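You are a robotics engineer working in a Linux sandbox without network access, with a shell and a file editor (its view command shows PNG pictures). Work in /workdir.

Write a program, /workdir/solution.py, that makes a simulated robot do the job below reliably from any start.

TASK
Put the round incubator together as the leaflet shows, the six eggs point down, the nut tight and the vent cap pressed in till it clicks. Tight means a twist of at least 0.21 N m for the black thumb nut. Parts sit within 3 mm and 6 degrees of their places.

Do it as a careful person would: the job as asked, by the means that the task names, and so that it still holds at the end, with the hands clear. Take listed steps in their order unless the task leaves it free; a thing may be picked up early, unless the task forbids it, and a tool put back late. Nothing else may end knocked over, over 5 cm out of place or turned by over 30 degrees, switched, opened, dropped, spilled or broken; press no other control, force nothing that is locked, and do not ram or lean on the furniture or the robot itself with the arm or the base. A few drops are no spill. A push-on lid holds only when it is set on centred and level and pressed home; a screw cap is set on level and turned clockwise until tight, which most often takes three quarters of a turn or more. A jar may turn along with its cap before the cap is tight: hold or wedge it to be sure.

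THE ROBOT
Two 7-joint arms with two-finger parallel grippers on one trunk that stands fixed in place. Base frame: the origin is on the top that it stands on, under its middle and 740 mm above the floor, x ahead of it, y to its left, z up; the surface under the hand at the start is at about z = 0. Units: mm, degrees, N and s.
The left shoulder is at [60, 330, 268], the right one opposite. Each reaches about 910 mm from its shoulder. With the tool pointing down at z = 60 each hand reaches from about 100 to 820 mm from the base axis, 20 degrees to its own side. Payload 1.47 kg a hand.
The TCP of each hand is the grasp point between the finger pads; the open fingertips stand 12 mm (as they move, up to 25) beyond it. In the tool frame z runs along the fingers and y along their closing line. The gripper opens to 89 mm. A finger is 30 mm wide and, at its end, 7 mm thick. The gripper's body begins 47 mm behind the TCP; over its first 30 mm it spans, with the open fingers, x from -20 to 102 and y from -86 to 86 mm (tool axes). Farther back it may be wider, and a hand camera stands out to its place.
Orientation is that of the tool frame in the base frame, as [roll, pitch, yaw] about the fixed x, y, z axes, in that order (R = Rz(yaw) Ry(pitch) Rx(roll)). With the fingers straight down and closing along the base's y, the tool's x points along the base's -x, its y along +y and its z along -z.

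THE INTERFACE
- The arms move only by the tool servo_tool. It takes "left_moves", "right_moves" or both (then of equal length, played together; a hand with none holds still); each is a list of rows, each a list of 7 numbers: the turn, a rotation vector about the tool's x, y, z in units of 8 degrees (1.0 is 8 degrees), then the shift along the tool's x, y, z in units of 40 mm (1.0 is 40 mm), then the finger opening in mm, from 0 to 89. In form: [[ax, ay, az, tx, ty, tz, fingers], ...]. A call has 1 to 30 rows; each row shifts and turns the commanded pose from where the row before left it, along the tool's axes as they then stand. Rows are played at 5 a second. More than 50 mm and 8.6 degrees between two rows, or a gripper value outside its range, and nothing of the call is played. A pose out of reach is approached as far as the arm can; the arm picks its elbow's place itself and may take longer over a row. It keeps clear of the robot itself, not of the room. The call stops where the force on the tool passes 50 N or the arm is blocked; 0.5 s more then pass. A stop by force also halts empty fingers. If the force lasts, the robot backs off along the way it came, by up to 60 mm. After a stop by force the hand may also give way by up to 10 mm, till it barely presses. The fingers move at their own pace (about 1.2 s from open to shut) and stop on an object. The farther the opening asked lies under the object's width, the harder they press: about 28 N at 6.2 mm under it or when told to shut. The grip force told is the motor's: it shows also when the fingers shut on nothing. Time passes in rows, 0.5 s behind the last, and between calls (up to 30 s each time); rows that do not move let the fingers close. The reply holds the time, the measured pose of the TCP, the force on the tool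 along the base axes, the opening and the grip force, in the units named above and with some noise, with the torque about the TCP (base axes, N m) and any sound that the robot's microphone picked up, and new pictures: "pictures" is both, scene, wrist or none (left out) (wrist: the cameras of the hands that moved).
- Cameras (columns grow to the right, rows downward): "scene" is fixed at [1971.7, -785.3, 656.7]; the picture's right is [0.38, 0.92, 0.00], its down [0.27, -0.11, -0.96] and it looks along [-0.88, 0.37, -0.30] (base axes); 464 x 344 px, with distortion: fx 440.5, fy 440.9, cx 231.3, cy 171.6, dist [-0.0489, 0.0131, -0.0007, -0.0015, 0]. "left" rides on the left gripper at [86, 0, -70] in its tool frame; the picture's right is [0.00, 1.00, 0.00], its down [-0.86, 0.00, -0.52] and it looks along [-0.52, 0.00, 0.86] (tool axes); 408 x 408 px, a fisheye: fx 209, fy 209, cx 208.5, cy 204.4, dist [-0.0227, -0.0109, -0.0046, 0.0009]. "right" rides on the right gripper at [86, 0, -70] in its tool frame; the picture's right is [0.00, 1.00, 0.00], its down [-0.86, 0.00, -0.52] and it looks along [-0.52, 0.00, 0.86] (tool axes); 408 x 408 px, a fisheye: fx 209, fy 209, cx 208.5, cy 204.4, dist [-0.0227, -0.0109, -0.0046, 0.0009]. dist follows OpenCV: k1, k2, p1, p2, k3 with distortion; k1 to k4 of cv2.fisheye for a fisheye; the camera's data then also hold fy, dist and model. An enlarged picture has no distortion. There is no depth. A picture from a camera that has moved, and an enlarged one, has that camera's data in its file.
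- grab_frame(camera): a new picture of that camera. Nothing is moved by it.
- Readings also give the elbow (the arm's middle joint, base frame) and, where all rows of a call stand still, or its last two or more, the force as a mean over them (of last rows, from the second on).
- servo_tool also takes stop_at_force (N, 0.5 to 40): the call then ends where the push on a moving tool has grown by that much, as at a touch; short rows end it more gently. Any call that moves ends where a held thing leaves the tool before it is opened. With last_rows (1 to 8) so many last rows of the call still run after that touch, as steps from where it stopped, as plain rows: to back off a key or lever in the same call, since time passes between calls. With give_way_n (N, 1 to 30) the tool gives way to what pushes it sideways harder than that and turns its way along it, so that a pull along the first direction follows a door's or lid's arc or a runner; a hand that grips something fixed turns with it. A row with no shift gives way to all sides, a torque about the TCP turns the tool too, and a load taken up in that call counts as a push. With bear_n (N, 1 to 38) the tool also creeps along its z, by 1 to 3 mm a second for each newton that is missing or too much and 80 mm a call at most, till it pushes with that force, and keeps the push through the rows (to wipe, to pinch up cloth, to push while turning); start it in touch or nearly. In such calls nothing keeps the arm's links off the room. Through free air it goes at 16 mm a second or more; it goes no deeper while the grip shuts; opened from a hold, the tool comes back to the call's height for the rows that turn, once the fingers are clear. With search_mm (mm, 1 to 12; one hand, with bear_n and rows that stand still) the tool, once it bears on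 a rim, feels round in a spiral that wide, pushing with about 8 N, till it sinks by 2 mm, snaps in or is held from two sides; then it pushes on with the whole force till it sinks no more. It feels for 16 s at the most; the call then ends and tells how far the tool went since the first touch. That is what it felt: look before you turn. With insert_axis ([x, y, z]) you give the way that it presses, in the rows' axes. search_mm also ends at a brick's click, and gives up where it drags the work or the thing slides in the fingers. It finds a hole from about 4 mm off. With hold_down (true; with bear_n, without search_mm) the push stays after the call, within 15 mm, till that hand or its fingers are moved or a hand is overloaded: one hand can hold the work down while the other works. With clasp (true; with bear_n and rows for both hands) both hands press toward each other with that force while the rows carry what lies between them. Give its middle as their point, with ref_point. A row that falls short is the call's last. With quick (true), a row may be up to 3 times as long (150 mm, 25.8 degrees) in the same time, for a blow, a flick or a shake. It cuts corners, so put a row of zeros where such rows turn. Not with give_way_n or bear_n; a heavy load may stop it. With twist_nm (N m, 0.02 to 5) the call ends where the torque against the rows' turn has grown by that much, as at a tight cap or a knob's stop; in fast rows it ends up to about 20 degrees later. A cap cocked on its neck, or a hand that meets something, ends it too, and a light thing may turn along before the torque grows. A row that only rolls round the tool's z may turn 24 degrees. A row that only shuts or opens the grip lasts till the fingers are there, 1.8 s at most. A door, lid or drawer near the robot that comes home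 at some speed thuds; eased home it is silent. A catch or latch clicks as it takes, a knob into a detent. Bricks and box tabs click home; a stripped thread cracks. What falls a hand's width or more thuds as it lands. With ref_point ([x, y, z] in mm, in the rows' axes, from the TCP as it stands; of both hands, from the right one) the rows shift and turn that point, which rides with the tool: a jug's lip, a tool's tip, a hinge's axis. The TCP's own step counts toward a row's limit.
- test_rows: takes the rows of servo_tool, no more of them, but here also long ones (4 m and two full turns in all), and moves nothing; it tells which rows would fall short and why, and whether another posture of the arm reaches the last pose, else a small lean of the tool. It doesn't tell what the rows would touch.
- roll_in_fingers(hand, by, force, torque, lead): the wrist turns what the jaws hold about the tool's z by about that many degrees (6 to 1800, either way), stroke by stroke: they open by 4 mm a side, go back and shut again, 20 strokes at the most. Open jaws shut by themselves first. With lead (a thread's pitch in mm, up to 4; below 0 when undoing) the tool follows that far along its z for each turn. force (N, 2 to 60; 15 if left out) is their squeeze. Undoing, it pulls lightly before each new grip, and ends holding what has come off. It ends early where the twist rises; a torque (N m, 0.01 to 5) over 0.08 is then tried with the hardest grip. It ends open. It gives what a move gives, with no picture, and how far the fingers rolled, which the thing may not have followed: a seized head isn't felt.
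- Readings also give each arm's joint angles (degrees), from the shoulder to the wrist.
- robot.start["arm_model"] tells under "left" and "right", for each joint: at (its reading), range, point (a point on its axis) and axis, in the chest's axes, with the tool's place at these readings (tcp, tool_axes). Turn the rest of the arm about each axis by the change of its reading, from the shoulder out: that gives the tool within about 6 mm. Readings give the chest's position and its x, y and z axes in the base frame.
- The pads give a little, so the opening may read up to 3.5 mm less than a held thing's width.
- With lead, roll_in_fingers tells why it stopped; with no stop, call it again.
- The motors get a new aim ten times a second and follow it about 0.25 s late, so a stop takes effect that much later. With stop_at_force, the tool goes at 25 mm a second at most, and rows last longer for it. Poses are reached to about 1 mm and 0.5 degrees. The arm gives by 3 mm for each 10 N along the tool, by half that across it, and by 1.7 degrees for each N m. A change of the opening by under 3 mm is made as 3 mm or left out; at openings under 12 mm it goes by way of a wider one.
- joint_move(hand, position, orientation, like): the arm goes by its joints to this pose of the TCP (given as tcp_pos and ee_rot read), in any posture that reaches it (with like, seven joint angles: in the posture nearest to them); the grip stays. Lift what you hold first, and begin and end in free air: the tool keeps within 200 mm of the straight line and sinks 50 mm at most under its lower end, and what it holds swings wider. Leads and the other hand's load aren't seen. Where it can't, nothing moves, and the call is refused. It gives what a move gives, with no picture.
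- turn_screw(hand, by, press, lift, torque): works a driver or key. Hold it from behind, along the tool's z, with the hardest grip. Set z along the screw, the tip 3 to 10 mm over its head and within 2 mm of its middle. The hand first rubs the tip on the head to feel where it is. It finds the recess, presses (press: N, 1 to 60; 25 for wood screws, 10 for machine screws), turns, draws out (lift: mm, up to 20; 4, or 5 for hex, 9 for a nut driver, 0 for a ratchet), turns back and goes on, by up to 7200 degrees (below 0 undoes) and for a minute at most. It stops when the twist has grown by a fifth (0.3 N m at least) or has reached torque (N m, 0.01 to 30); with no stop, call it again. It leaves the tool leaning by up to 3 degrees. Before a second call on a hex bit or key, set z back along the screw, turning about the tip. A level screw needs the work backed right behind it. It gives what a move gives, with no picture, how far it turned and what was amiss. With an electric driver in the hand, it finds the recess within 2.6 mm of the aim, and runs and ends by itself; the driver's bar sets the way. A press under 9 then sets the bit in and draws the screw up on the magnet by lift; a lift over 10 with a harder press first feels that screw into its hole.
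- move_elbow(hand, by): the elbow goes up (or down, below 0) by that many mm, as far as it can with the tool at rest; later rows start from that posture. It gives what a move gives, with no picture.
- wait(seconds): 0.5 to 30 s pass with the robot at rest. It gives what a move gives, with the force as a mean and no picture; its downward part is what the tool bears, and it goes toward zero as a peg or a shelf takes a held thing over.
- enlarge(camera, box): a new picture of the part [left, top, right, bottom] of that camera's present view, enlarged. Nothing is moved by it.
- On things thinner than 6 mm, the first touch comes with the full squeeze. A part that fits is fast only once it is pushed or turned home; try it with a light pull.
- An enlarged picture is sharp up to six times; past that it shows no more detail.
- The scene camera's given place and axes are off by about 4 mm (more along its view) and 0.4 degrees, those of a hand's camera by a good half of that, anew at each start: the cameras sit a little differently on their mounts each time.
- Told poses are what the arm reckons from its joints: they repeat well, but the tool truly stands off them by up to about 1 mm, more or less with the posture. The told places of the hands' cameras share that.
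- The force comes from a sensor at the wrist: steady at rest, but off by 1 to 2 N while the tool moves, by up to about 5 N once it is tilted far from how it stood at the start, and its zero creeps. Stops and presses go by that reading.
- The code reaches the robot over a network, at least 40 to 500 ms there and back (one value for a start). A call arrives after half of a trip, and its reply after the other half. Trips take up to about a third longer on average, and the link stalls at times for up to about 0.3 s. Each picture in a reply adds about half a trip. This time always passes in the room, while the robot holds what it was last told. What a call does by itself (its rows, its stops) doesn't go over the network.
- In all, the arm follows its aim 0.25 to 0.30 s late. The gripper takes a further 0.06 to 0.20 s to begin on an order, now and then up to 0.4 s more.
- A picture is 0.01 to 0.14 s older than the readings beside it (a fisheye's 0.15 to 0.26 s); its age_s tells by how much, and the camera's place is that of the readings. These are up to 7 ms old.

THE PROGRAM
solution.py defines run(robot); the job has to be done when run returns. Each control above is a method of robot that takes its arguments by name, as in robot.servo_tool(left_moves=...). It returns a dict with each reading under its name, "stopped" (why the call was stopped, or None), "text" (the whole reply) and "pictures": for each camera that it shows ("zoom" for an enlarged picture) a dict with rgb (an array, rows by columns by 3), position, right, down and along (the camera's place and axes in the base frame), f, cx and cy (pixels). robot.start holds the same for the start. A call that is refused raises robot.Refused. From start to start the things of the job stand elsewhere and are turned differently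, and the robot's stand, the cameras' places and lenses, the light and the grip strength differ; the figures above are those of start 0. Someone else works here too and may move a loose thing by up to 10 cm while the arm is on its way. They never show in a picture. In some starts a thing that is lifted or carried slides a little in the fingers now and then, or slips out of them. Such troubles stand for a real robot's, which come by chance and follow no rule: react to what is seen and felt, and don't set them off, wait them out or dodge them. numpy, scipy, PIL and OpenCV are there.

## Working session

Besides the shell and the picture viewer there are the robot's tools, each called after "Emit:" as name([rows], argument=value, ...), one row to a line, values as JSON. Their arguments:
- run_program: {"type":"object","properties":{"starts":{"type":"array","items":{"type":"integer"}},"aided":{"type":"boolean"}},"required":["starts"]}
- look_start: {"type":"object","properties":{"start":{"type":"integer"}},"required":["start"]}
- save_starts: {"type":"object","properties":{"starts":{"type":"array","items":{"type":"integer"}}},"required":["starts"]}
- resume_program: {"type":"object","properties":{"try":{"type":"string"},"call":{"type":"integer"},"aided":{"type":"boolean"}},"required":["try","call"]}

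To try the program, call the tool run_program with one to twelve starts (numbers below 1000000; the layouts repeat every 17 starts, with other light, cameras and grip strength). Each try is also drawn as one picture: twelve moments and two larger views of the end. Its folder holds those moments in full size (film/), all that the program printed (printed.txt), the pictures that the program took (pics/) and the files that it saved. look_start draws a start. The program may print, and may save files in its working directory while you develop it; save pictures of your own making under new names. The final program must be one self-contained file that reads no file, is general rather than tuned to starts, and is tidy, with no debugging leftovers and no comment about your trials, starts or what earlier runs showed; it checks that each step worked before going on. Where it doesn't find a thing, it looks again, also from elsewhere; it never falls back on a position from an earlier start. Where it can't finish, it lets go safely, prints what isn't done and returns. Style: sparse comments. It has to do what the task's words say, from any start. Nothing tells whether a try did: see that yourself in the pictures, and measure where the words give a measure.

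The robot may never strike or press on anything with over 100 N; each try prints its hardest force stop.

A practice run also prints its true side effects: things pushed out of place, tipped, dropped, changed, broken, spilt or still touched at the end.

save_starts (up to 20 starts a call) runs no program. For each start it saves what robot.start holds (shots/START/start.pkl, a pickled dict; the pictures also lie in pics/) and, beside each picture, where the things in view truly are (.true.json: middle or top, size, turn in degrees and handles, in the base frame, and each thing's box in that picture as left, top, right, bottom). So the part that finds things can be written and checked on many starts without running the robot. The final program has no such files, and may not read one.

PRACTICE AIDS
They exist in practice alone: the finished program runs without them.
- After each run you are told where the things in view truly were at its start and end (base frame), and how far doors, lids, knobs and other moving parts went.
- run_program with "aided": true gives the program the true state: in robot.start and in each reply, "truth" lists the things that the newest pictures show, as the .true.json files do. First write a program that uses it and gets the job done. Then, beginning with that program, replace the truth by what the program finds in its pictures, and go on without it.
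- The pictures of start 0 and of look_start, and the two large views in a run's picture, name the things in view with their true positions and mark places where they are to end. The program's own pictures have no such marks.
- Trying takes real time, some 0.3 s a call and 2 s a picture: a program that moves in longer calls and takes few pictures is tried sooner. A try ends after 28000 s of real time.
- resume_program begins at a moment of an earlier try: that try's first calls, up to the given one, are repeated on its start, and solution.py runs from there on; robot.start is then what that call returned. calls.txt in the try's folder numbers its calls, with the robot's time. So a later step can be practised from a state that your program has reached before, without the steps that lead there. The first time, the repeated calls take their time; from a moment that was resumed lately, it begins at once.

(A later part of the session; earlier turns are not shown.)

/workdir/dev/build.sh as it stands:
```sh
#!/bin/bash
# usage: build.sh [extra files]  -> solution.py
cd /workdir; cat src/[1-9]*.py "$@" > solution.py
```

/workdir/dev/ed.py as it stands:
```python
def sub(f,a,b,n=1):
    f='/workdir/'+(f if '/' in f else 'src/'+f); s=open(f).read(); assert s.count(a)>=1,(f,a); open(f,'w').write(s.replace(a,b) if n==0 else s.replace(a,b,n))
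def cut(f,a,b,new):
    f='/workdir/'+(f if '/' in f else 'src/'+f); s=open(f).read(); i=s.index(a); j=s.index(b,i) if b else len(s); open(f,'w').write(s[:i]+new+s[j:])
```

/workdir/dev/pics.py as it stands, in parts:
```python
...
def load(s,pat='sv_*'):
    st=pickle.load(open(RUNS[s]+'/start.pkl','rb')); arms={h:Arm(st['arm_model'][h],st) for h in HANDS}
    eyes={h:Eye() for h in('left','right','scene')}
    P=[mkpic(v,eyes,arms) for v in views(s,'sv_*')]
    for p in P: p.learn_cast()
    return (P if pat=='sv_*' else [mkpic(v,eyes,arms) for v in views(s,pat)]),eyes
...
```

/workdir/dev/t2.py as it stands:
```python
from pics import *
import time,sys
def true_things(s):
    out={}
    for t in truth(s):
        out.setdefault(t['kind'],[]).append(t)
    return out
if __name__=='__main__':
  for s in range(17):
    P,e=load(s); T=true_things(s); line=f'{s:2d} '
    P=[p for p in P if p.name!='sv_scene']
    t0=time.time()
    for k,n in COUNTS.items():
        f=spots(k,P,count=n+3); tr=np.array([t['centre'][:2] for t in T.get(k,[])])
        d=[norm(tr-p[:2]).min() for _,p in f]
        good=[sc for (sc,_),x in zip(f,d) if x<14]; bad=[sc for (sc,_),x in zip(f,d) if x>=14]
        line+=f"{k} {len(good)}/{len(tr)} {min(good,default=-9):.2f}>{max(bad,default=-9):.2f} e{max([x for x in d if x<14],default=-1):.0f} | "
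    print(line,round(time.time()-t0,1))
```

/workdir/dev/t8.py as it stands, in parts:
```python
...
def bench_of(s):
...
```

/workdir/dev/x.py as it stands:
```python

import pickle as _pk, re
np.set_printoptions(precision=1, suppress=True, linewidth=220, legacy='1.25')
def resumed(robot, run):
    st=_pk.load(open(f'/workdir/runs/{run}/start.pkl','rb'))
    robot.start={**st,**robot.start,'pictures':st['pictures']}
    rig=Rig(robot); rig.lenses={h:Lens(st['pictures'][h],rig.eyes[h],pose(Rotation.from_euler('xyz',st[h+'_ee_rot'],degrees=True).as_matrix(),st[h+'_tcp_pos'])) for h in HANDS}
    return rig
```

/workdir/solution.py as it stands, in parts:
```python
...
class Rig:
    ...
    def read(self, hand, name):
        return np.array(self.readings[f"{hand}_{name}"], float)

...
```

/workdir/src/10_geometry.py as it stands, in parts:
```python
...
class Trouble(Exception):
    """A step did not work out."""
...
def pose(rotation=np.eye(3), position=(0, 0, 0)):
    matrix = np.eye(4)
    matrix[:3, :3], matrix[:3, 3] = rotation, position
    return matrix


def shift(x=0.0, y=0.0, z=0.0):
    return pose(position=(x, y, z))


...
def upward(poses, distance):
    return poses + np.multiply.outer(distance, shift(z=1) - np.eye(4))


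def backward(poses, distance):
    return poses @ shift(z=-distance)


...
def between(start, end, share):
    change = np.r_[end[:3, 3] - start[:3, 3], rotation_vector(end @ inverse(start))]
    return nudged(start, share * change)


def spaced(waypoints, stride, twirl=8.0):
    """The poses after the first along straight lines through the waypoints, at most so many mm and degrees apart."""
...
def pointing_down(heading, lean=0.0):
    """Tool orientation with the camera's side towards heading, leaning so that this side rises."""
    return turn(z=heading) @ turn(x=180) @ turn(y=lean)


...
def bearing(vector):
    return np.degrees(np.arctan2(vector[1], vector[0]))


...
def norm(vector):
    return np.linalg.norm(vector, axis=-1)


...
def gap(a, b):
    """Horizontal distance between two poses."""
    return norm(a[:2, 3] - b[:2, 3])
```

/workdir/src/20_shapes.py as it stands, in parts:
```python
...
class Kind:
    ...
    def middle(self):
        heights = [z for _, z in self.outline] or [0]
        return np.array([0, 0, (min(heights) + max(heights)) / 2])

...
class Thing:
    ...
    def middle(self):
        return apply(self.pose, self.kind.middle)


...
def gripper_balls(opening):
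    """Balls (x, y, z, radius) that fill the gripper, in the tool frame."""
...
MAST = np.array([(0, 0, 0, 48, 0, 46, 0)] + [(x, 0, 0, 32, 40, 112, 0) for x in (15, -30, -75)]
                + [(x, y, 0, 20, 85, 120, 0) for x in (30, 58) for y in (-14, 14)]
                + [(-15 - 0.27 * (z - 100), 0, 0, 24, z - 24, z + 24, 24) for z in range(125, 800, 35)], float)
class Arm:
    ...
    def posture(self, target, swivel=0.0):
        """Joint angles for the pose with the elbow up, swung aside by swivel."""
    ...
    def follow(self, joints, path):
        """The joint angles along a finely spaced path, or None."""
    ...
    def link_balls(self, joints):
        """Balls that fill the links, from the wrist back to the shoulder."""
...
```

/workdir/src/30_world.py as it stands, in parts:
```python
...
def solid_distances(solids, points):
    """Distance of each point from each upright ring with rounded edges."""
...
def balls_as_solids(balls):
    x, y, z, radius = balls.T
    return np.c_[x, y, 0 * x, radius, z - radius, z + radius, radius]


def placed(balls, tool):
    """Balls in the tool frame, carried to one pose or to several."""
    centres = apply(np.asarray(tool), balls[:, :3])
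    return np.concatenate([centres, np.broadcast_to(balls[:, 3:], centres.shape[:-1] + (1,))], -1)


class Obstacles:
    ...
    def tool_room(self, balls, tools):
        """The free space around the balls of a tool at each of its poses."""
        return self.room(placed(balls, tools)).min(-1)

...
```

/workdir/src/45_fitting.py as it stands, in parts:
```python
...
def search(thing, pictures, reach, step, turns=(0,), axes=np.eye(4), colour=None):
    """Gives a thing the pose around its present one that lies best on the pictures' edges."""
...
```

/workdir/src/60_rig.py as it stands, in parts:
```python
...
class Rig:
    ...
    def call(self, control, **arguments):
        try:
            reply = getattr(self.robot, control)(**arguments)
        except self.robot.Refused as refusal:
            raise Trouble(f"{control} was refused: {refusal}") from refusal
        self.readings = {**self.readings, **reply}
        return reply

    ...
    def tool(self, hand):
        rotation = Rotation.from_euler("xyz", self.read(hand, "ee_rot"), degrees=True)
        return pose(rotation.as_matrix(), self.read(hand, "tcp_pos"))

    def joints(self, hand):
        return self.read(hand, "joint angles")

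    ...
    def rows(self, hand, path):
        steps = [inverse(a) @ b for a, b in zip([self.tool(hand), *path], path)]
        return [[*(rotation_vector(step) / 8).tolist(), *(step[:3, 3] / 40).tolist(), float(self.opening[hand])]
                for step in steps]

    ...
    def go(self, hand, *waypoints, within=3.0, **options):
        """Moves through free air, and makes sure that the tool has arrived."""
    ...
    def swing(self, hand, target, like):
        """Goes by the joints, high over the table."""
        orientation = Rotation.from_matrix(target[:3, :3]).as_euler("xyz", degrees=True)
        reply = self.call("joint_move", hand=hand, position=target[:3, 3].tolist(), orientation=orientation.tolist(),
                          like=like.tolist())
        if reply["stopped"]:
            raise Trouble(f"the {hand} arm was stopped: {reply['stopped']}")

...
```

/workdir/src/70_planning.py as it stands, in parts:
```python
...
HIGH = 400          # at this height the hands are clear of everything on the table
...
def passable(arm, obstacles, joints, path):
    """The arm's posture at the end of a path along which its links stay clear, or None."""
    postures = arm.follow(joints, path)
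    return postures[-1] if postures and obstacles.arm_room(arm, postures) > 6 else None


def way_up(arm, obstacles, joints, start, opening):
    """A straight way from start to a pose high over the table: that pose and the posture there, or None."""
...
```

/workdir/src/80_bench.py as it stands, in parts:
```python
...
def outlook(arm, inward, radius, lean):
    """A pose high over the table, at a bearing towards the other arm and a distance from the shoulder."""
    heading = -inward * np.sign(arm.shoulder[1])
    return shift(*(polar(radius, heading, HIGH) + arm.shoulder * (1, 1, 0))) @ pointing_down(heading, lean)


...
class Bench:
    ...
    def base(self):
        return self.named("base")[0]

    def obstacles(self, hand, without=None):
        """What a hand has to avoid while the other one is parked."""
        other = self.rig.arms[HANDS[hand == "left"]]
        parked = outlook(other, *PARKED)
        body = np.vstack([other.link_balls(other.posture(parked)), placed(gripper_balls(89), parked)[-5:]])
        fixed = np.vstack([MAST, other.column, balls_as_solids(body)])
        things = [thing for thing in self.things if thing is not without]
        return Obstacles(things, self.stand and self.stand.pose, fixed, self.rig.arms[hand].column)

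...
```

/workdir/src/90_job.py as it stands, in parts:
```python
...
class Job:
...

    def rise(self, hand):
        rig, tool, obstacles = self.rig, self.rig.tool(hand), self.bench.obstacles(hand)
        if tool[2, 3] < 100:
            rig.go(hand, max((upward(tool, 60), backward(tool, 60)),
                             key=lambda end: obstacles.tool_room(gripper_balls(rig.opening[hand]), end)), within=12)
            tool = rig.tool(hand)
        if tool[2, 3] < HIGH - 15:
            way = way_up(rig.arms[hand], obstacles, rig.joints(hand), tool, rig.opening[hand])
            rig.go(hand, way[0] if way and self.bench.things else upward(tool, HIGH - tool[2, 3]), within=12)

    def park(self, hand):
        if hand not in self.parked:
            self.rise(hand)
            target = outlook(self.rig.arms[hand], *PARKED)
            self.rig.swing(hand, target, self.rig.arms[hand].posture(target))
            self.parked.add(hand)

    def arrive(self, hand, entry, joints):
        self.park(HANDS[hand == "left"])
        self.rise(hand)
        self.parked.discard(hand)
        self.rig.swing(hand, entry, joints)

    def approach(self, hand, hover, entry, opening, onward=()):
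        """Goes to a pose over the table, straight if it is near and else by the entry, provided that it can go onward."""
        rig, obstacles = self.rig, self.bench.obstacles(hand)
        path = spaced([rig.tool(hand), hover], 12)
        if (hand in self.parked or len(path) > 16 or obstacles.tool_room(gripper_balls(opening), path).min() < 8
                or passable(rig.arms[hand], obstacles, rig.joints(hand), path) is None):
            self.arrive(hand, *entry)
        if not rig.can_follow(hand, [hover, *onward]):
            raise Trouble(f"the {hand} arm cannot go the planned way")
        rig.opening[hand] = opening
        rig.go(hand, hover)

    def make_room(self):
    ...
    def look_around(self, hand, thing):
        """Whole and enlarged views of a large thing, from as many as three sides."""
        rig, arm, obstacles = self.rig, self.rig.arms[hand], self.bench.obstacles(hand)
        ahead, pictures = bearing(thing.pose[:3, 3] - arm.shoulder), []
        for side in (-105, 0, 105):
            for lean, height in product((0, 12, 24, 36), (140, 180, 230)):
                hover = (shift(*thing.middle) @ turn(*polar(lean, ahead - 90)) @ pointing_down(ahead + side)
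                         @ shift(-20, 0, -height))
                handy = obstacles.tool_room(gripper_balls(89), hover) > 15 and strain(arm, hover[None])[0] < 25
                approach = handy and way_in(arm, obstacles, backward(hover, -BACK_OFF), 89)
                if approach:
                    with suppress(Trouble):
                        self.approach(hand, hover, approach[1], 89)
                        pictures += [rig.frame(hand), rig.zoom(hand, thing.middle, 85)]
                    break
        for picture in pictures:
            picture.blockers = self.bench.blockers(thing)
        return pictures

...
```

```bash
cd /workdir; grep -E '!!|PLAN|test' runs/031_start11/log.txt | cut -c1-250 | tail -22; cat > dev/t15.py <<'E'
from t8 import *
for s in range(17):
    b=bench_of(s)
    L=[]
    for t in b.things:
        if t.name in('holder',): continue
        for h,a in b.rig.arms.items():
            d=norm(t.middle[:2]-a.shoulder[:2])
            if d<215: L.append((t.name,h[0],t.middle[:2].round().tolist(),round(d)))
    print(s,'base',b.base.pose[:2,3].round(),L)
E
cd dev; python t15.py
```

```text
 754.1 #333 PLAN egg right [ 94.2 206.5   0. ] tilt 0.0 yaw 0.0 lean 24 heading -180 -> [537.3  68.   46. ] tilt 0.0 yaw -108.1 final
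 757.9 #335     test right hand would fall short: row 1, 2, 3, 4, 5, 6 (row 1: the arm would meet the other arm; short by 275.0 mm and 0.0 degrees; another posture of the arm reaches the last pose)
 757.9 #335 !! take the right arm cannot go the planned way
 757.9 #335 PLAN egg right [ 94.2 206.5   0. ] tilt 0.0 yaw 0.0 lean 24 heading -225 -> [537.3  68.   46. ] tilt 0.0 yaw -63.1 final
 761.4 #337     test right hand would fall short: row 1, 2, 3, 4, 5, 6, 7, 8, 9 (row 1: the arm would meet the other arm; short by 253.0 mm and 0.0 degrees; another posture of the arm reaches the last pose)
 761.4 #337 !! take the right arm cannot go the planned way
 761.4 #337 PLAN egg right [ 94.2 206.5   0. ] tilt 0.0 yaw 0.0 lean 24 heading 45 -> [537.3  68.   46. ] tilt 0.0 yaw 26.9 final
 761.4 #337 !! call joint_move was refused: it found no way there; nothing moved
 761.4 #337 PLAN egg right [ 94.2 206.5   0. ] tilt 0.0 yaw 0.0 lean 24 heading -165 -> [537.3  68.   46. ] tilt 0.0 yaw -48.1 final
 766.9 #339     test right hand would fall short: row 1, 2, 3, 4, 5, 6, 7, 8, 9, 10, 11, 12, 13 (row 1: the arm would meet the other arm; short by 244.0 mm and 0.0 degrees; another posture of the arm reaches the last pose
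 766.9 #339 !! take the right arm cannot go the planned way
 766.9 #339 PLAN egg right [ 94.2 206.5   0. ] tilt 0.0 yaw 0.0 lean 24 heading 0 -> [537.3  68.   46. ] tilt 0.0 yaw -93.1 final
 773.0 #341     test right hand would fall short: row 1, 2, 3, 4, 5, 6 (row 1: the arm would meet the other arm; short by 275.0 mm and 0.0 degrees; another posture of the arm reaches the last pose)
 773.0 #341 !! take the right arm cannot go the planned way
 773.0 #341 PLAN egg right [ 94.2 206.5   0. ] tilt 0.0 yaw 0.0 lean 24 heading -45 -> [537.3  68.   46. ] tilt 0.0 yaw -48.1 final
 810.3 #361 PLAN dome right [234.  -80.7   0. ] tilt 0.0 yaw 0.0 lean 0 heading 60 -> [486.5  98.6  48. ] tilt 0.0 yaw -3.4 final
 854.3 #385 PLAN cap left [868.   22.2   0. ] tilt 0.0 yaw 0.0 lean 60 heading -30 -> [680. 180.   0.] tilt 0.0 yaw 0.0 relay
 872.2 #394 !! take the fingers did not get around the cap
 872.2 #394 PLAN cap right [868.1  23.2   0. ] tilt 0.0 yaw 0.0 lean 60 heading 15 -> [540. -80.   0.] tilt 0.0 yaw 0.0 relay
 887.6 #400 !! take the right hand did not get through: stopped in row 9 (right hand): the arm was blocked; the commanded pose is now the measured one
 887.6 #400 PLAN cap left [868.1  23.2   0. ] tilt 0.0 yaw 0.0 lean 45 heading 0 -> [680. 180.   0.] tilt 0.0 yaw -15.0 relay
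 925.9 #422 PLAN cap left [680.7 179.5   0. ] tilt 0.0 yaw -15.0 lean 0 heading -15 -> [486.8  98.4 135. ] tilt 0.0 yaw -18.4 final
0 base [420. -45.] [('cap', 'r', [48.0, -239.0], 92)]
1 base [474.  40.] [('egg', 'l', [151.0, 216.0], 146)]
2 base [480.  45.] [('egg', 'l', [84.0, 176.0], 156), ('egg', 'l', [259.0, 290.0], 203)]
3 base [430.  45.] [('egg', 'l', [226.0, 311.0], 167)]
4 base [430.  45.] [('egg', 'l', [215.0, 322.0], 155)]
5 base [480.  45.] [('egg', 'l', [224.0, 338.0], 164), ('egg', 'l', [131.0, 141.0], 202)]
6 base [436.  77.] [('egg', 'l', [177.0, 303.0], 120), ('egg', 'l', [256.0, 319.0], 197)]
7 base [380.  45.] [('egg', 'l', [226.0, 244.0], 187), ('egg', 'l', [62.0, 184.0], 146)]
8 base [402.  21.] [('pot', 'r', [12.0, -164.0], 173), ('pot', 'r', [231.0, -306.0], 173), ('nut', 'l', [69.0, 196.0], 134), ('cap', 'r', [43.0, -236.0], 96)]
9 base [ 428. -172.] [('pot', 'r', [238.0, -290.0], 182), ('cap', 'r', [167.0, -159.0], 202)]
10 base [494.  49.] [('egg', 'l', [234.0, 210.0], 211), ('egg', 'l', [144.0, 211.0], 146)]
11 base [488. 100.] [('egg', 'l', [180.0, 215.0], 166), ('egg', 'l', [92.0, 207.0], 127)]
12 base [480.  45.] []
13 base [488.  29.] [('egg', 'l', [274.0, 321.0], 214)]
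14 base [433. -62.] [('egg', 'l', [41.0, 211.0], 120), ('egg', 'l', [274.0, 318.0], 214)]
15 base [466. 211.] [('egg', 'l', [99.0, 185.0], 150), ('egg', 'l', [228.0, 254.0], 184)]
16 base [ 336. -187.] [('pot', 'r', [156.0, -253.0], 123), ('pot', 'l', [120.0, 198.0], 145), ('egg', 'r', [247.0, -384.0], 194), ('cap', 'r', [35.0, -176.0], 156)]
```

```bash
cd /workdir; cat > dev/e16.py <<'E'

def run(robot):
    job=Job(robot); rig=job.rig
    job.make_room()
    out=[]
    for hand,other,sg in (('right','left',1),('left','right',-1)):
        arm=rig.arms[hand]; oa=rig.arms[other]
        job.parked=set(); job.make_room()
        t=outlook(arm,45,420,0); rig.swing(hand,t,arm.posture(t))
        for ph in (-10,-45,-80):
            t=outlook(oa,ph,310,0); rig.swing(other,t,oa.posture(t))
            body=rig.body(other)
            fixed=np.vstack([oa.column,balls_as_solids(body)])
            for z in (30,150,400):
              for (sx,sy,ex,ey) in ((300,0,40,300),(330,230,60,330),(120,60,60,330)):
                hd=bearing(np.array([ex,ey*sg])-arm.shoulder[:2])
                a=shift(sx,sy*sg,z)@pointing_down(hd); b=shift(ex,ey*sg,z)@pointing_down(hd)
                txt=rig.call('test_rows',**{hand+'_moves':rig.rows(hand,[a,b])})['text']
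                m=re.search(r'\(row (\d+): (.*?); short by ([\d.]+)',txt)
                if not m or m[1]!='2': print(hand,ph,z,sx,sy,txt[:150]); continue
                stop=between(b,a,float(m[3])/gap(a,b))
                J=arm.follow(rig.joints(hand),spaced([rig.tool(hand),a,stop],20))
                if J is None: print('nofollow'); continue
                L=arm.link_balls(J[-1]); G=placed(gripper_balls(89),stop)
                dl=solid_distances(fixed,L[:,:3])-L[:,3:]; dg=solid_distances(fixed,G[:,:3])-G[:,3:]
                print(hand,ph,z,m[2][-12:],stop[:2,3].round(),'link',round(dl.min()),np.unravel_index(dl.argmin(),dl.shape),'grip',round(dg.min()),np.unravel_index(dg.argmin(),dg.shape))
E
dev/build.sh dev/x.py dev/e16.py
```

```text
(no output)
```

Emit:
run_program(starts=[8], aided=true)

```text
start 8: the program ran to its end; ended at 50 s after 70 calls; force stops 0; side effects: none; picture: runs/040_start8/film.png
truly, at the start (base frame, mm): round incubator base middle [410.0, 20.0, 46.0], turned 86.0 degrees; water pot middle [12.0, -164.0, 13.0], turned 162.0 degrees; water pot middle [231.0, -306.0, 13.0], turned -97.0 degrees; water pot middle [322.0, -151.0, 13.0], turned 56.0 degrees; egg carousel middle [165.0, -74.0, 17.0], turned -2.0 degrees; hatching egg middle [476.0, -328.0, 27.0], turned 84.0 degrees; hatching egg middle [592.0, -292.0, 27.0], turned -116.0 degrees; hatching egg middle [702.0, -244.0, 27.0], turned -74.0 degrees; hatching egg middle [465.0, -152.0, 27.0], turned 20.0 degrees; hatching egg middle [392.0, -158.0, 27.0], turned -15.0 degrees; hatching egg middle [829.0, -134.0, 27.0], turned -122.0 degrees; clear dome middle [662.0, 84.0, 48.0], turned -4.0 degrees; black thumb nut middle [69.0, 196.0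, 9.0], turned -127.0 degrees; vent cap middle [43.0, -236.0, 13.0], turned 63.0 degrees; leaflet middle [452.0, 305.0, 133.0], turned -1.0 degrees; hatching egg holder middle [655.0, -100.0, 13.0], turned 0.0 degrees
truly, at the end (base frame, mm): round incubator base middle [410.0, 20.0, 46.0], turned 86.0 degrees; water pot middle [12.0, -164.0, 13.0], turned 162.0 degrees; water pot middle [231.0, -306.0, 13.0], turned -97.0 degrees; water pot middle [322.0, -151.0, 13.0], turned 56.0 degrees; egg carousel middle [165.0, -74.0, 17.0], turned -2.0 degrees; hatching egg middle [476.0, -328.0, 27.0], turned 84.0 degrees; hatching egg middle [592.0, -292.0, 27.0], turned -116.0 degrees; hatching egg middle [702.0, -244.0, 27.0], turned -74.0 degrees; hatching egg middle [465.0, -152.0, 27.0], turned 20.0 degrees; hatching egg middle [392.0, -158.0, 27.0], turned -15.0 degrees; hatching egg middle [829.0, -134.0, 27.0], turned -122.0 degrees; clear dome middle [662.0, 84.0, 48.0], turned -4.0 degrees; black thumb nut middle [69.0, 196.0, 9.0], turned -127.0 degrees; vent cap middle [43.0, -236.0, 13.0], turned 63.0 degrees; leaflet middle [452.0, 305.0, 133.0], turned -1.0 degrees
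rip -13 (66, 13)
right -80 400 330 230 right hand would fall short: row 1, 2 (row 1: the arm is stretched; short by 23.0 mm and 4.0 degrees; no clear posture reaches the last pose from here
right -80 400 he other arm [120.  60.] link 54 (0, 13) grip 20 (67, 14)
left -10 30 he other arm [ 141. -184.] link -8 (1, 19) grip 26 (67, 1)
left -10 30 robot's body [ 206. -276.] link -21 (3, 19) grip 28 (21, 1)
left -10 30 he other arm [  98. -158.] link -7 (1, 19) grip 20 (67, 1)
left -10 150 he other arm [ 147. -177.] link 19 (0, 19) grip 0 (24, 19)
left -10 150 he other arm [ 193. -281.] link 21 (3, 18) grip 3 (21, 2)
left -10 150 he other arm [ 111. -100.] link 66 (0, 19) grip 7 (67, 19)
left -10 400 he other arm [ 123. -205.] link 39 (1, 10) grip 15 (12, 18)
left -10 400 330 230 left hand would fall short: row 1, 2 (row 1: the arm is stretched; short by 20.0 mm and 3.0 degrees; no clear posture reaches the last pose from here)
left -10 400 he other arm [  92. -187.] link 51 (1, 11) grip 10 (12, 18)
left -45 30 he other arm [ 149. -174.] link 1 (1, 19) grip 34 (66, 19)
left -45 30 he other arm [ 218. -272.] link -24 (3, 19) grip 32 (66, 19)
left -45 30 he other arm [  98. -161.] link 7 (1, 19) grip 17 (67, 1)
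left -45 150 he other arm [ 177. -142.] link 51 (0, 18) grip 6 (67, 19)
left -45 150 he other arm [ 235. -265.] link 15 (3, 18) grip 7 (22, 19)
left -45 150 he other arm [ 108. -115.] link 37 (0, 18) grip 2 (67, 19)
left -45 400 he other arm [ 142. -183.] link 48 (0, 12) grip 8 (12, 18)
left -45 400 330 230 left hand would fall short: row 1, 2 (row 1: the arm is stretched; short by 21.0 mm and 4.0 degrees; no clear posture reaches the last pose from here)
left -45 400 he other arm [  97. -165.] link 21 (0, 12) grip 16 (25, 12)
left -80 30 he other arm [ 141. -184.] link 20 (1, 18) grip 26 (67, 1)
left -80 30 he other arm [ 229. -267.] link -2 (1, 19) grip 32 (66, 19)
left -80 30 robot's body [  97. -164.] link 30 (1, 18) grip 14 (67, 1)
left -80 150 he other arm [ 162. -159.] link 14 (0, 18) grip 1 (67, 19)
left -80 150 he other arm [ 246. -261.] link -2 (3, 18) grip 9 (24, 19)
left -80 150 he other arm [  99. -152.] link 3 (1, 15) grip 3 (67, 2)
left -80 400 he other arm [ 169. -151.] link 28 (0, 12) grip 17 (21, 14)
left -80 400 330 230 left hand would fall short: row 1, 2 (row 1: the arm is stretched; short by 21.0 mm and 4.0 degrees; no clear posture reaches the last pose from here)
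left -80 400 he other arm [120. -59.] link 64 (0, 12) grip 20 (67, 14)
```

```bash
cd /workdir; head -28 runs/040_start8/printed.txt | cut -c1-160; python - <<'E'
import pickle,numpy as np
st=pickle.load(open('runs/031_start8/start.pkl','rb'))
for h in('left','right'):
    m=st['arm_model'][h]; print(h); print(np.round(m['range'])); print(np.round(m['point'])); print(np.round(m['axis'],2)); print(m['at'])
E
```

```text
right -10 30 he other arm [141. 184.] link 46 (1, 2) grip 26 (67, 1)
right -10 30 robot's body [206. 276.] link 35 (1, 2) grip 28 (53, 1)
right -10 30 he other arm [ 98. 158.] link 55 (1, 2) grip 20 (67, 1)
right -10 150 he other arm [147. 176.] link 63 (0, 2) grip 12 (67, 2)
right -10 150 he other arm [195. 280.] link 31 (0, 2) grip 5 (53, 2)
right -10 150 he other arm [112.  97.] link 123 (0, 2) grip 59 (67, 2)
right -10 400 he other arm [121. 206.] link 40 (1, 10) grip 44 (57, 13)
right -10 400 330 230 right hand would fall short: row 1, 2 (row 1: the arm is stretched; short by 23.0 mm and 4.0 degrees; no clear posture reaches the last po
right -10 400 he other arm [ 92. 187.] link 31 (0, 13) grip 24 (57, 13)
right -45 30 he other arm [149. 174.] link 59 (1, 2) grip 38 (67, 1)
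right -45 30 he other arm [218. 272.] link 47 (1, 2) grip 40 (53, 1)
right -45 30 he other arm [ 98. 160.] link 53 (1, 2) grip 18 (67, 1)
right -45 150 he other arm [177. 142.] link 105 (0, 2) grip 56 (67, 2)
right -45 150 he other arm [237. 264.] link 74 (0, 2) grip 43 (53, 2)
right -45 150 he other arm [108. 112.] link 88 (1, 15) grip 43 (67, 2)
right -45 400 he other arm [141. 184.] link 9 (0, 13) grip 1 (57, 13)
right -45 400 330 230 right hand would fall short: row 1, 2 (row 1: the arm is stretched; short by 23.0 mm and 4.0 degrees; no clear posture reaches the last po
right -45 400 he other arm [ 97. 163.] link -20 (0, 13) grip -27 (57, 13)
right -80 30 he other arm [142. 183.] link 47 (1, 17) grip 26 (67, 1)
right -80 30 he other arm [227. 268.] link 57 (1, 2) grip 50 (53, 1)
right -80 30 robot's body [ 97. 163.] link 46 (1, 17) grip 15 (67, 1)
right -80 150 he other arm [164. 157.] link 45 (1, 15) grip 36 (67, 2)
right -80 150 he other arm [244. 262.] link 73 (2, 15) grip 50 (53, 2)
right -80 150 he other arm [100. 151.] link 4 (1, 15) grip 4 (67, 2)
right -80 400 he other arm [169. 151.] link -9 (0, 13) grip -13 (66, 13)
right -80 400 330 230 right hand would fall short: row 1, 2 (row 1: the arm is stretched; short by 23.0 mm and 4.0 degrees; no clear posture reaches the last po
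right -80 400 he other arm [120.  60.] link 54 (0, 13) grip 20 (67, 14)
left -10 30 he other arm [ 141. -184.] link -8 (1, 19) grip 26 (67, 1)
left
[[-175.  175.]
 [-116.  118.]
 [-175.  175.]
 [  -3.  181.]
 [-175.  175.]
 [ -95.  178.]
 [-175.  175.]]
[[ 60. 330.   0.]
 [ 60. 330.   0.]
 [ 23. 367. 288.]
 [ 62. 334. 298.]
 [329. 110. 251.]
 [329. 110. 251.]
 [387.  60. 154.]]
[[ 0.    0.   -1.  ]
 [ 0.7   0.71  0.  ]
 [ 0.13 -0.13 -0.98]
 [ 0.64  0.77 -0.01]
 [-0.72  0.61  0.35]
 [ 0.65  0.76  0.  ]
 [-0.    0.    1.  ]]
[44.45, -10.3, -4.58, 120.6, -0.88, 69.66, -139.75]
right
[[-175.  175.]
 [-116.  118.]
 [-175.  175.]
 [  -3.  181.]
 [-175.  175.]
 [ -95.  178.]
 [-175.  175.]]
[[  60. -330.    0.]
 [  60. -330.    0.]
 [ 105. -506.  230.]
 [ 154. -488.  234.]
 [ 483. -366.  251.]
 [ 483. -366.  251.]
 [ 550. -330.  154.]]
[[ 0.    0.    1.  ]
 [-0.97 -0.25  0.  ]
 [ 0.15 -0.6   0.79]
 [-0.3   0.73  0.61]
 [ 0.87  0.47 -0.13]
 [-0.47  0.88  0.  ]
 [-0.    0.   -1.  ]]
[104.23, -38.24, -83.41, 104.41, -38.28, 82.74, -151.62]
```

```bash
cd /workdir; python - <<'E'
import sys; sys.path.insert(0,'dev')
from ed import *
sub('80_bench.py','''        fixed = np.vstack([MAST, other.column, balls_as_solids(body)])
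''','''        fixed = np.vstack([MAST, other.column + (0, 0, 0, 25, 0, 0, 0), balls_as_solids(body + (0, 0, 0, 35))])
''')
cut('90_job.py','    def rise(self','    def park(','''    def rise(self, hand):
        rig, tool, obstacles = self.rig, self.rig.tool(hand), self.bench.obstacles(hand)
        if tool[2, 3] < 100:
            rig.go(hand, max((upward(tool, 60), backward(tool, 60)),
                             key=lambda end: obstacles.tool_room(gripper_balls(rig.opening[hand]), end)), within=12)
        for enough in (HIGH - 15, HIGH - 60, HIGH - 160):
            tool = rig.tool(hand)
            if tool[2, 3] > enough:
                return
            way = self.bench.things and way_up(rig.arms[hand], obstacles, rig.joints(hand), tool, rig.opening[hand])
            with suppress(Trouble):
                return rig.go(hand, way[0] if way else upward(tool, HIGH - tool[2, 3]), within=12)
            rig.call("move_elbow", hand=hand, by=120)
        raise Trouble(f"the {hand} hand does not get up")

''')
cut('90_job.py','        rig, obstacles = self.rig, self.bench.obstacles(hand)\n        path = spaced([rig.tool(hand), hover], 12)','        if not rig.can_follow','''        rig, arm, obstacles = self.rig, self.rig.arms[hand], self.bench.obstacles(hand)
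        path, planned = spaced([rig.tool(hand), hover], 12), arm.follow(entry[1], spaced([entry[0], hover], 30))
        near = hand not in self.parked and len(path) <= 16 and obstacles.tool_room(gripper_balls(opening), path).min() > 8
        posture = passable(arm, obstacles, rig.joints(hand), path) if near and planned else None
        if posture is None or np.abs(posture - planned[-1]).max() > 30:
            self.arrive(hand, *entry)
''')
E
cat dev/lib.py | head -20; cd dev;  (timeout 560 python t8.py 0 1 2 3 4 5 6 7 8 > /tmp/a.txt 2>&1 &  timeout 560 python t8.py 9 10 11 12 13 14 15 16 > /tmp/b.txt 2>&1; wait); cat /tmp/a.txt /tmp/b.txt
```

```text
import glob as _g
for _f in sorted(_g.glob('/workdir/src/[1-9]*.py')): exec(compile(open(_f).read(),_f,'exec'))
np.set_printoptions(precision=2,suppress=True,linewidth=200)
0: potL0 potR0 potL-12(2s) carR0(6s) nutR0 eggR0 eggR0 eggR0 eggR0 eggR0 eggR24 domL0(2s) capR-36>[ 200. -200.] capR-12  22
1: potR0 potL0 potL0 carL45>[660. 200.](3s) carL0(5s) nutL0 eggL4 eggL0 eggL0 eggL-24 eggL-12 [FAIL egg [array([667., -65.])] 0s] domR0(2s) capL24  22
2: potL0 potL12 potL24 carR24(4s) nutL0 eggR0 eggL0 eggL0 eggL-12 eggL-12 eggL-24(2s) domR0(4s) capL24  21
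3: potL0 potL12 potL45>[680. 180.] potL0 carL12(4s) nutR24 eggR0 eggL0 eggL0 eggL-12 eggL-24 eggR0 domR0(4s) capR0  21
4: potL0 potL24 potL53>[680. 180.] potL0 carR0(5s) nutL0 eggL0 eggR0 eggL0 eggL0 eggL-24 eggL0 domR0(4s) capL0  22
5: potL0 potL0 potL12 carL60>[620. 300.](5s) carL0(4s) nutL24 eggR0 eggL0 eggL0 eggL0 eggL-12 eggL-24 domR0(3s) capL0  26
6: potR0 potL0 [FAIL pot [array([898., 190.])] 0s] [FAIL carousel [array([654., -11.])] 0s] nutL24(5s) eggR0 eggL0 eggL0 eggL0 eggL-12 eggR-24 domR0(2s) capL0  17
7: potL0 potL0 potL24 carL0(5s) nutL12 eggR0 eggL0 eggL0 eggL0 eggL-24 eggL-24 domR0(3s) capR60>[620. -20.] capR0  23
8: potR0 potR-24(2s) potR-24(2s) carR0(6s) nutR-12(10s) eggR0 eggR0 eggR0 eggR0 eggR0 eggR24 domL0(2s) capR-36>[ 200. -180.] capR-12  35
9: potR0 potR-24 potR0(3s) carR0(8s) nutR0 eggR0 eggR0 eggR0 eggR0 eggR0 eggR24 domL0(11s) capR-12  34
10: potL12 potL0 potL0 carR24(4s) nutL60>[680. 260.] nutL0 eggL0 eggR0 eggL0 eggL0 eggL-12 eggL-24 domR0(4s) capL24  20
11: potL0 potL24 potL60>[680. 180.] potL0 carL24(4s) nutL0 eggL0 eggL0 eggL0 eggL0 eggL-24 eggR-12(6s) domR0(3s) capL60>[680. 180.] capL0  26
12: potL12 potL53>[660. 160.] potL0 potL60>[680. 180.] potL0 carR12(5s) nutL0 eggL0 eggR0 eggR0 eggL0 eggL0 eggL-24>[340. 280.] eggL0 domR0(3s) capR24  23
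13: potR0 potL12 potR60>[ 640. -100.] potR0 carL24(4s) nutR24 eggL0 eggL0 eggL0 eggL0 eggL-12 eggL-12 domR0(3s) capL24  22
14: potL0 potL0 potL0 carR12(4s) nutR24 eggL0 eggL0 eggL-12 eggL-12 eggL-12 eggR-24(2s) domR0(3s) capL53>[660. 120.] capL0  24
15: potL0 potL0 potR60>[680. 200.] potL0 carL12(5s) nutL12 eggL0 eggL0 eggL0 eggL-24 eggL0 eggL-24 domL0(5s) capL53>[660. 120.] capL0  22
16: potR0 potL-24(3s) potR-36>[ 200. -100.](5s) potR0 carL0(6s) nutR-12 eggR0 eggR0 eggR-12 eggR0(3s) eggR0 eggR0 domR0(3s) capR-24(2s)  34
```

```bash
cd /workdir; dev/build.sh dev/dbg.py; python -c "import ast;ast.parse(open('solution.py').read())"; ls runs/015_start1 runs/015_start6 | head -60; cat dev/data.py
```

```text
runs/015_start1:
cal_left0.pkl
cal_left0.png
cal_left1.pkl
cal_left1.png
cal_left2.pkl
cal_left2.png
cal_right0.pkl
cal_right0.png
cal_right1.pkl
cal_right1.png
cal_right2.pkl
cal_right2.png
calf_left0.pkl
calf_left0.png
calf_left1.pkl
calf_left1.png
calf_left2.pkl
calf_left2.png
calf_right0.pkl
calf_right0.png
calf_right1.pkl
calf_right1.png
calf_right2.pkl
calf_right2.png
calls.txt
film
film.png
pics
printed.txt
solution.py
start.pkl
sv_left0.pkl
sv_left0.png
sv_left1.pkl
sv_left1.png
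sv_left2.pkl
sv_left2.png
sv_left3.pkl
sv_left3.png
sv_left4.pkl
sv_left4.png
sv_left5.pkl
sv_left5.png
sv_left6.pkl
sv_left6.png
sv_left7.pkl
sv_left7.png
sv_right0.pkl
sv_right0.png
sv_right1.pkl
sv_right1.png
sv_right2.pkl
sv_right2.png
sv_right3.pkl
sv_right3.png
sv_right4.pkl
sv_right4.png
sv_right5.pkl
sv_right5.png
import glob,pickle,os,numpy as np
RUNS={int(d.split('start')[1]):d for d in sorted(glob.glob('/workdir/runs/01[56]_start*'))}
def views(s,pat='sv_*'):
    return [pickle.load(open(f,'rb')) for f in sorted(glob.glob(f'{RUNS[s]}/{pat}.pkl'))]
SHORT={'round incubator base':'base','water pot':'pot','egg carousel':'carousel','hatching egg':'egg','clear dome':'dome','black thumb nut':'nut','vent cap':'cap','hatching egg holder':'holder','leaflet':'leaflet'}
def truth(s):
    T={}
    for v in views(s)+[dict(state=pickle.load(open(RUNS[s]+'/start.pkl','rb')))]:
        for t in v['state']['truth']: T[(t['name'],tuple(t['centre']))]=dict(t,kind=SHORT.get(t['name'],t['name']))
    return list(T.values())
```

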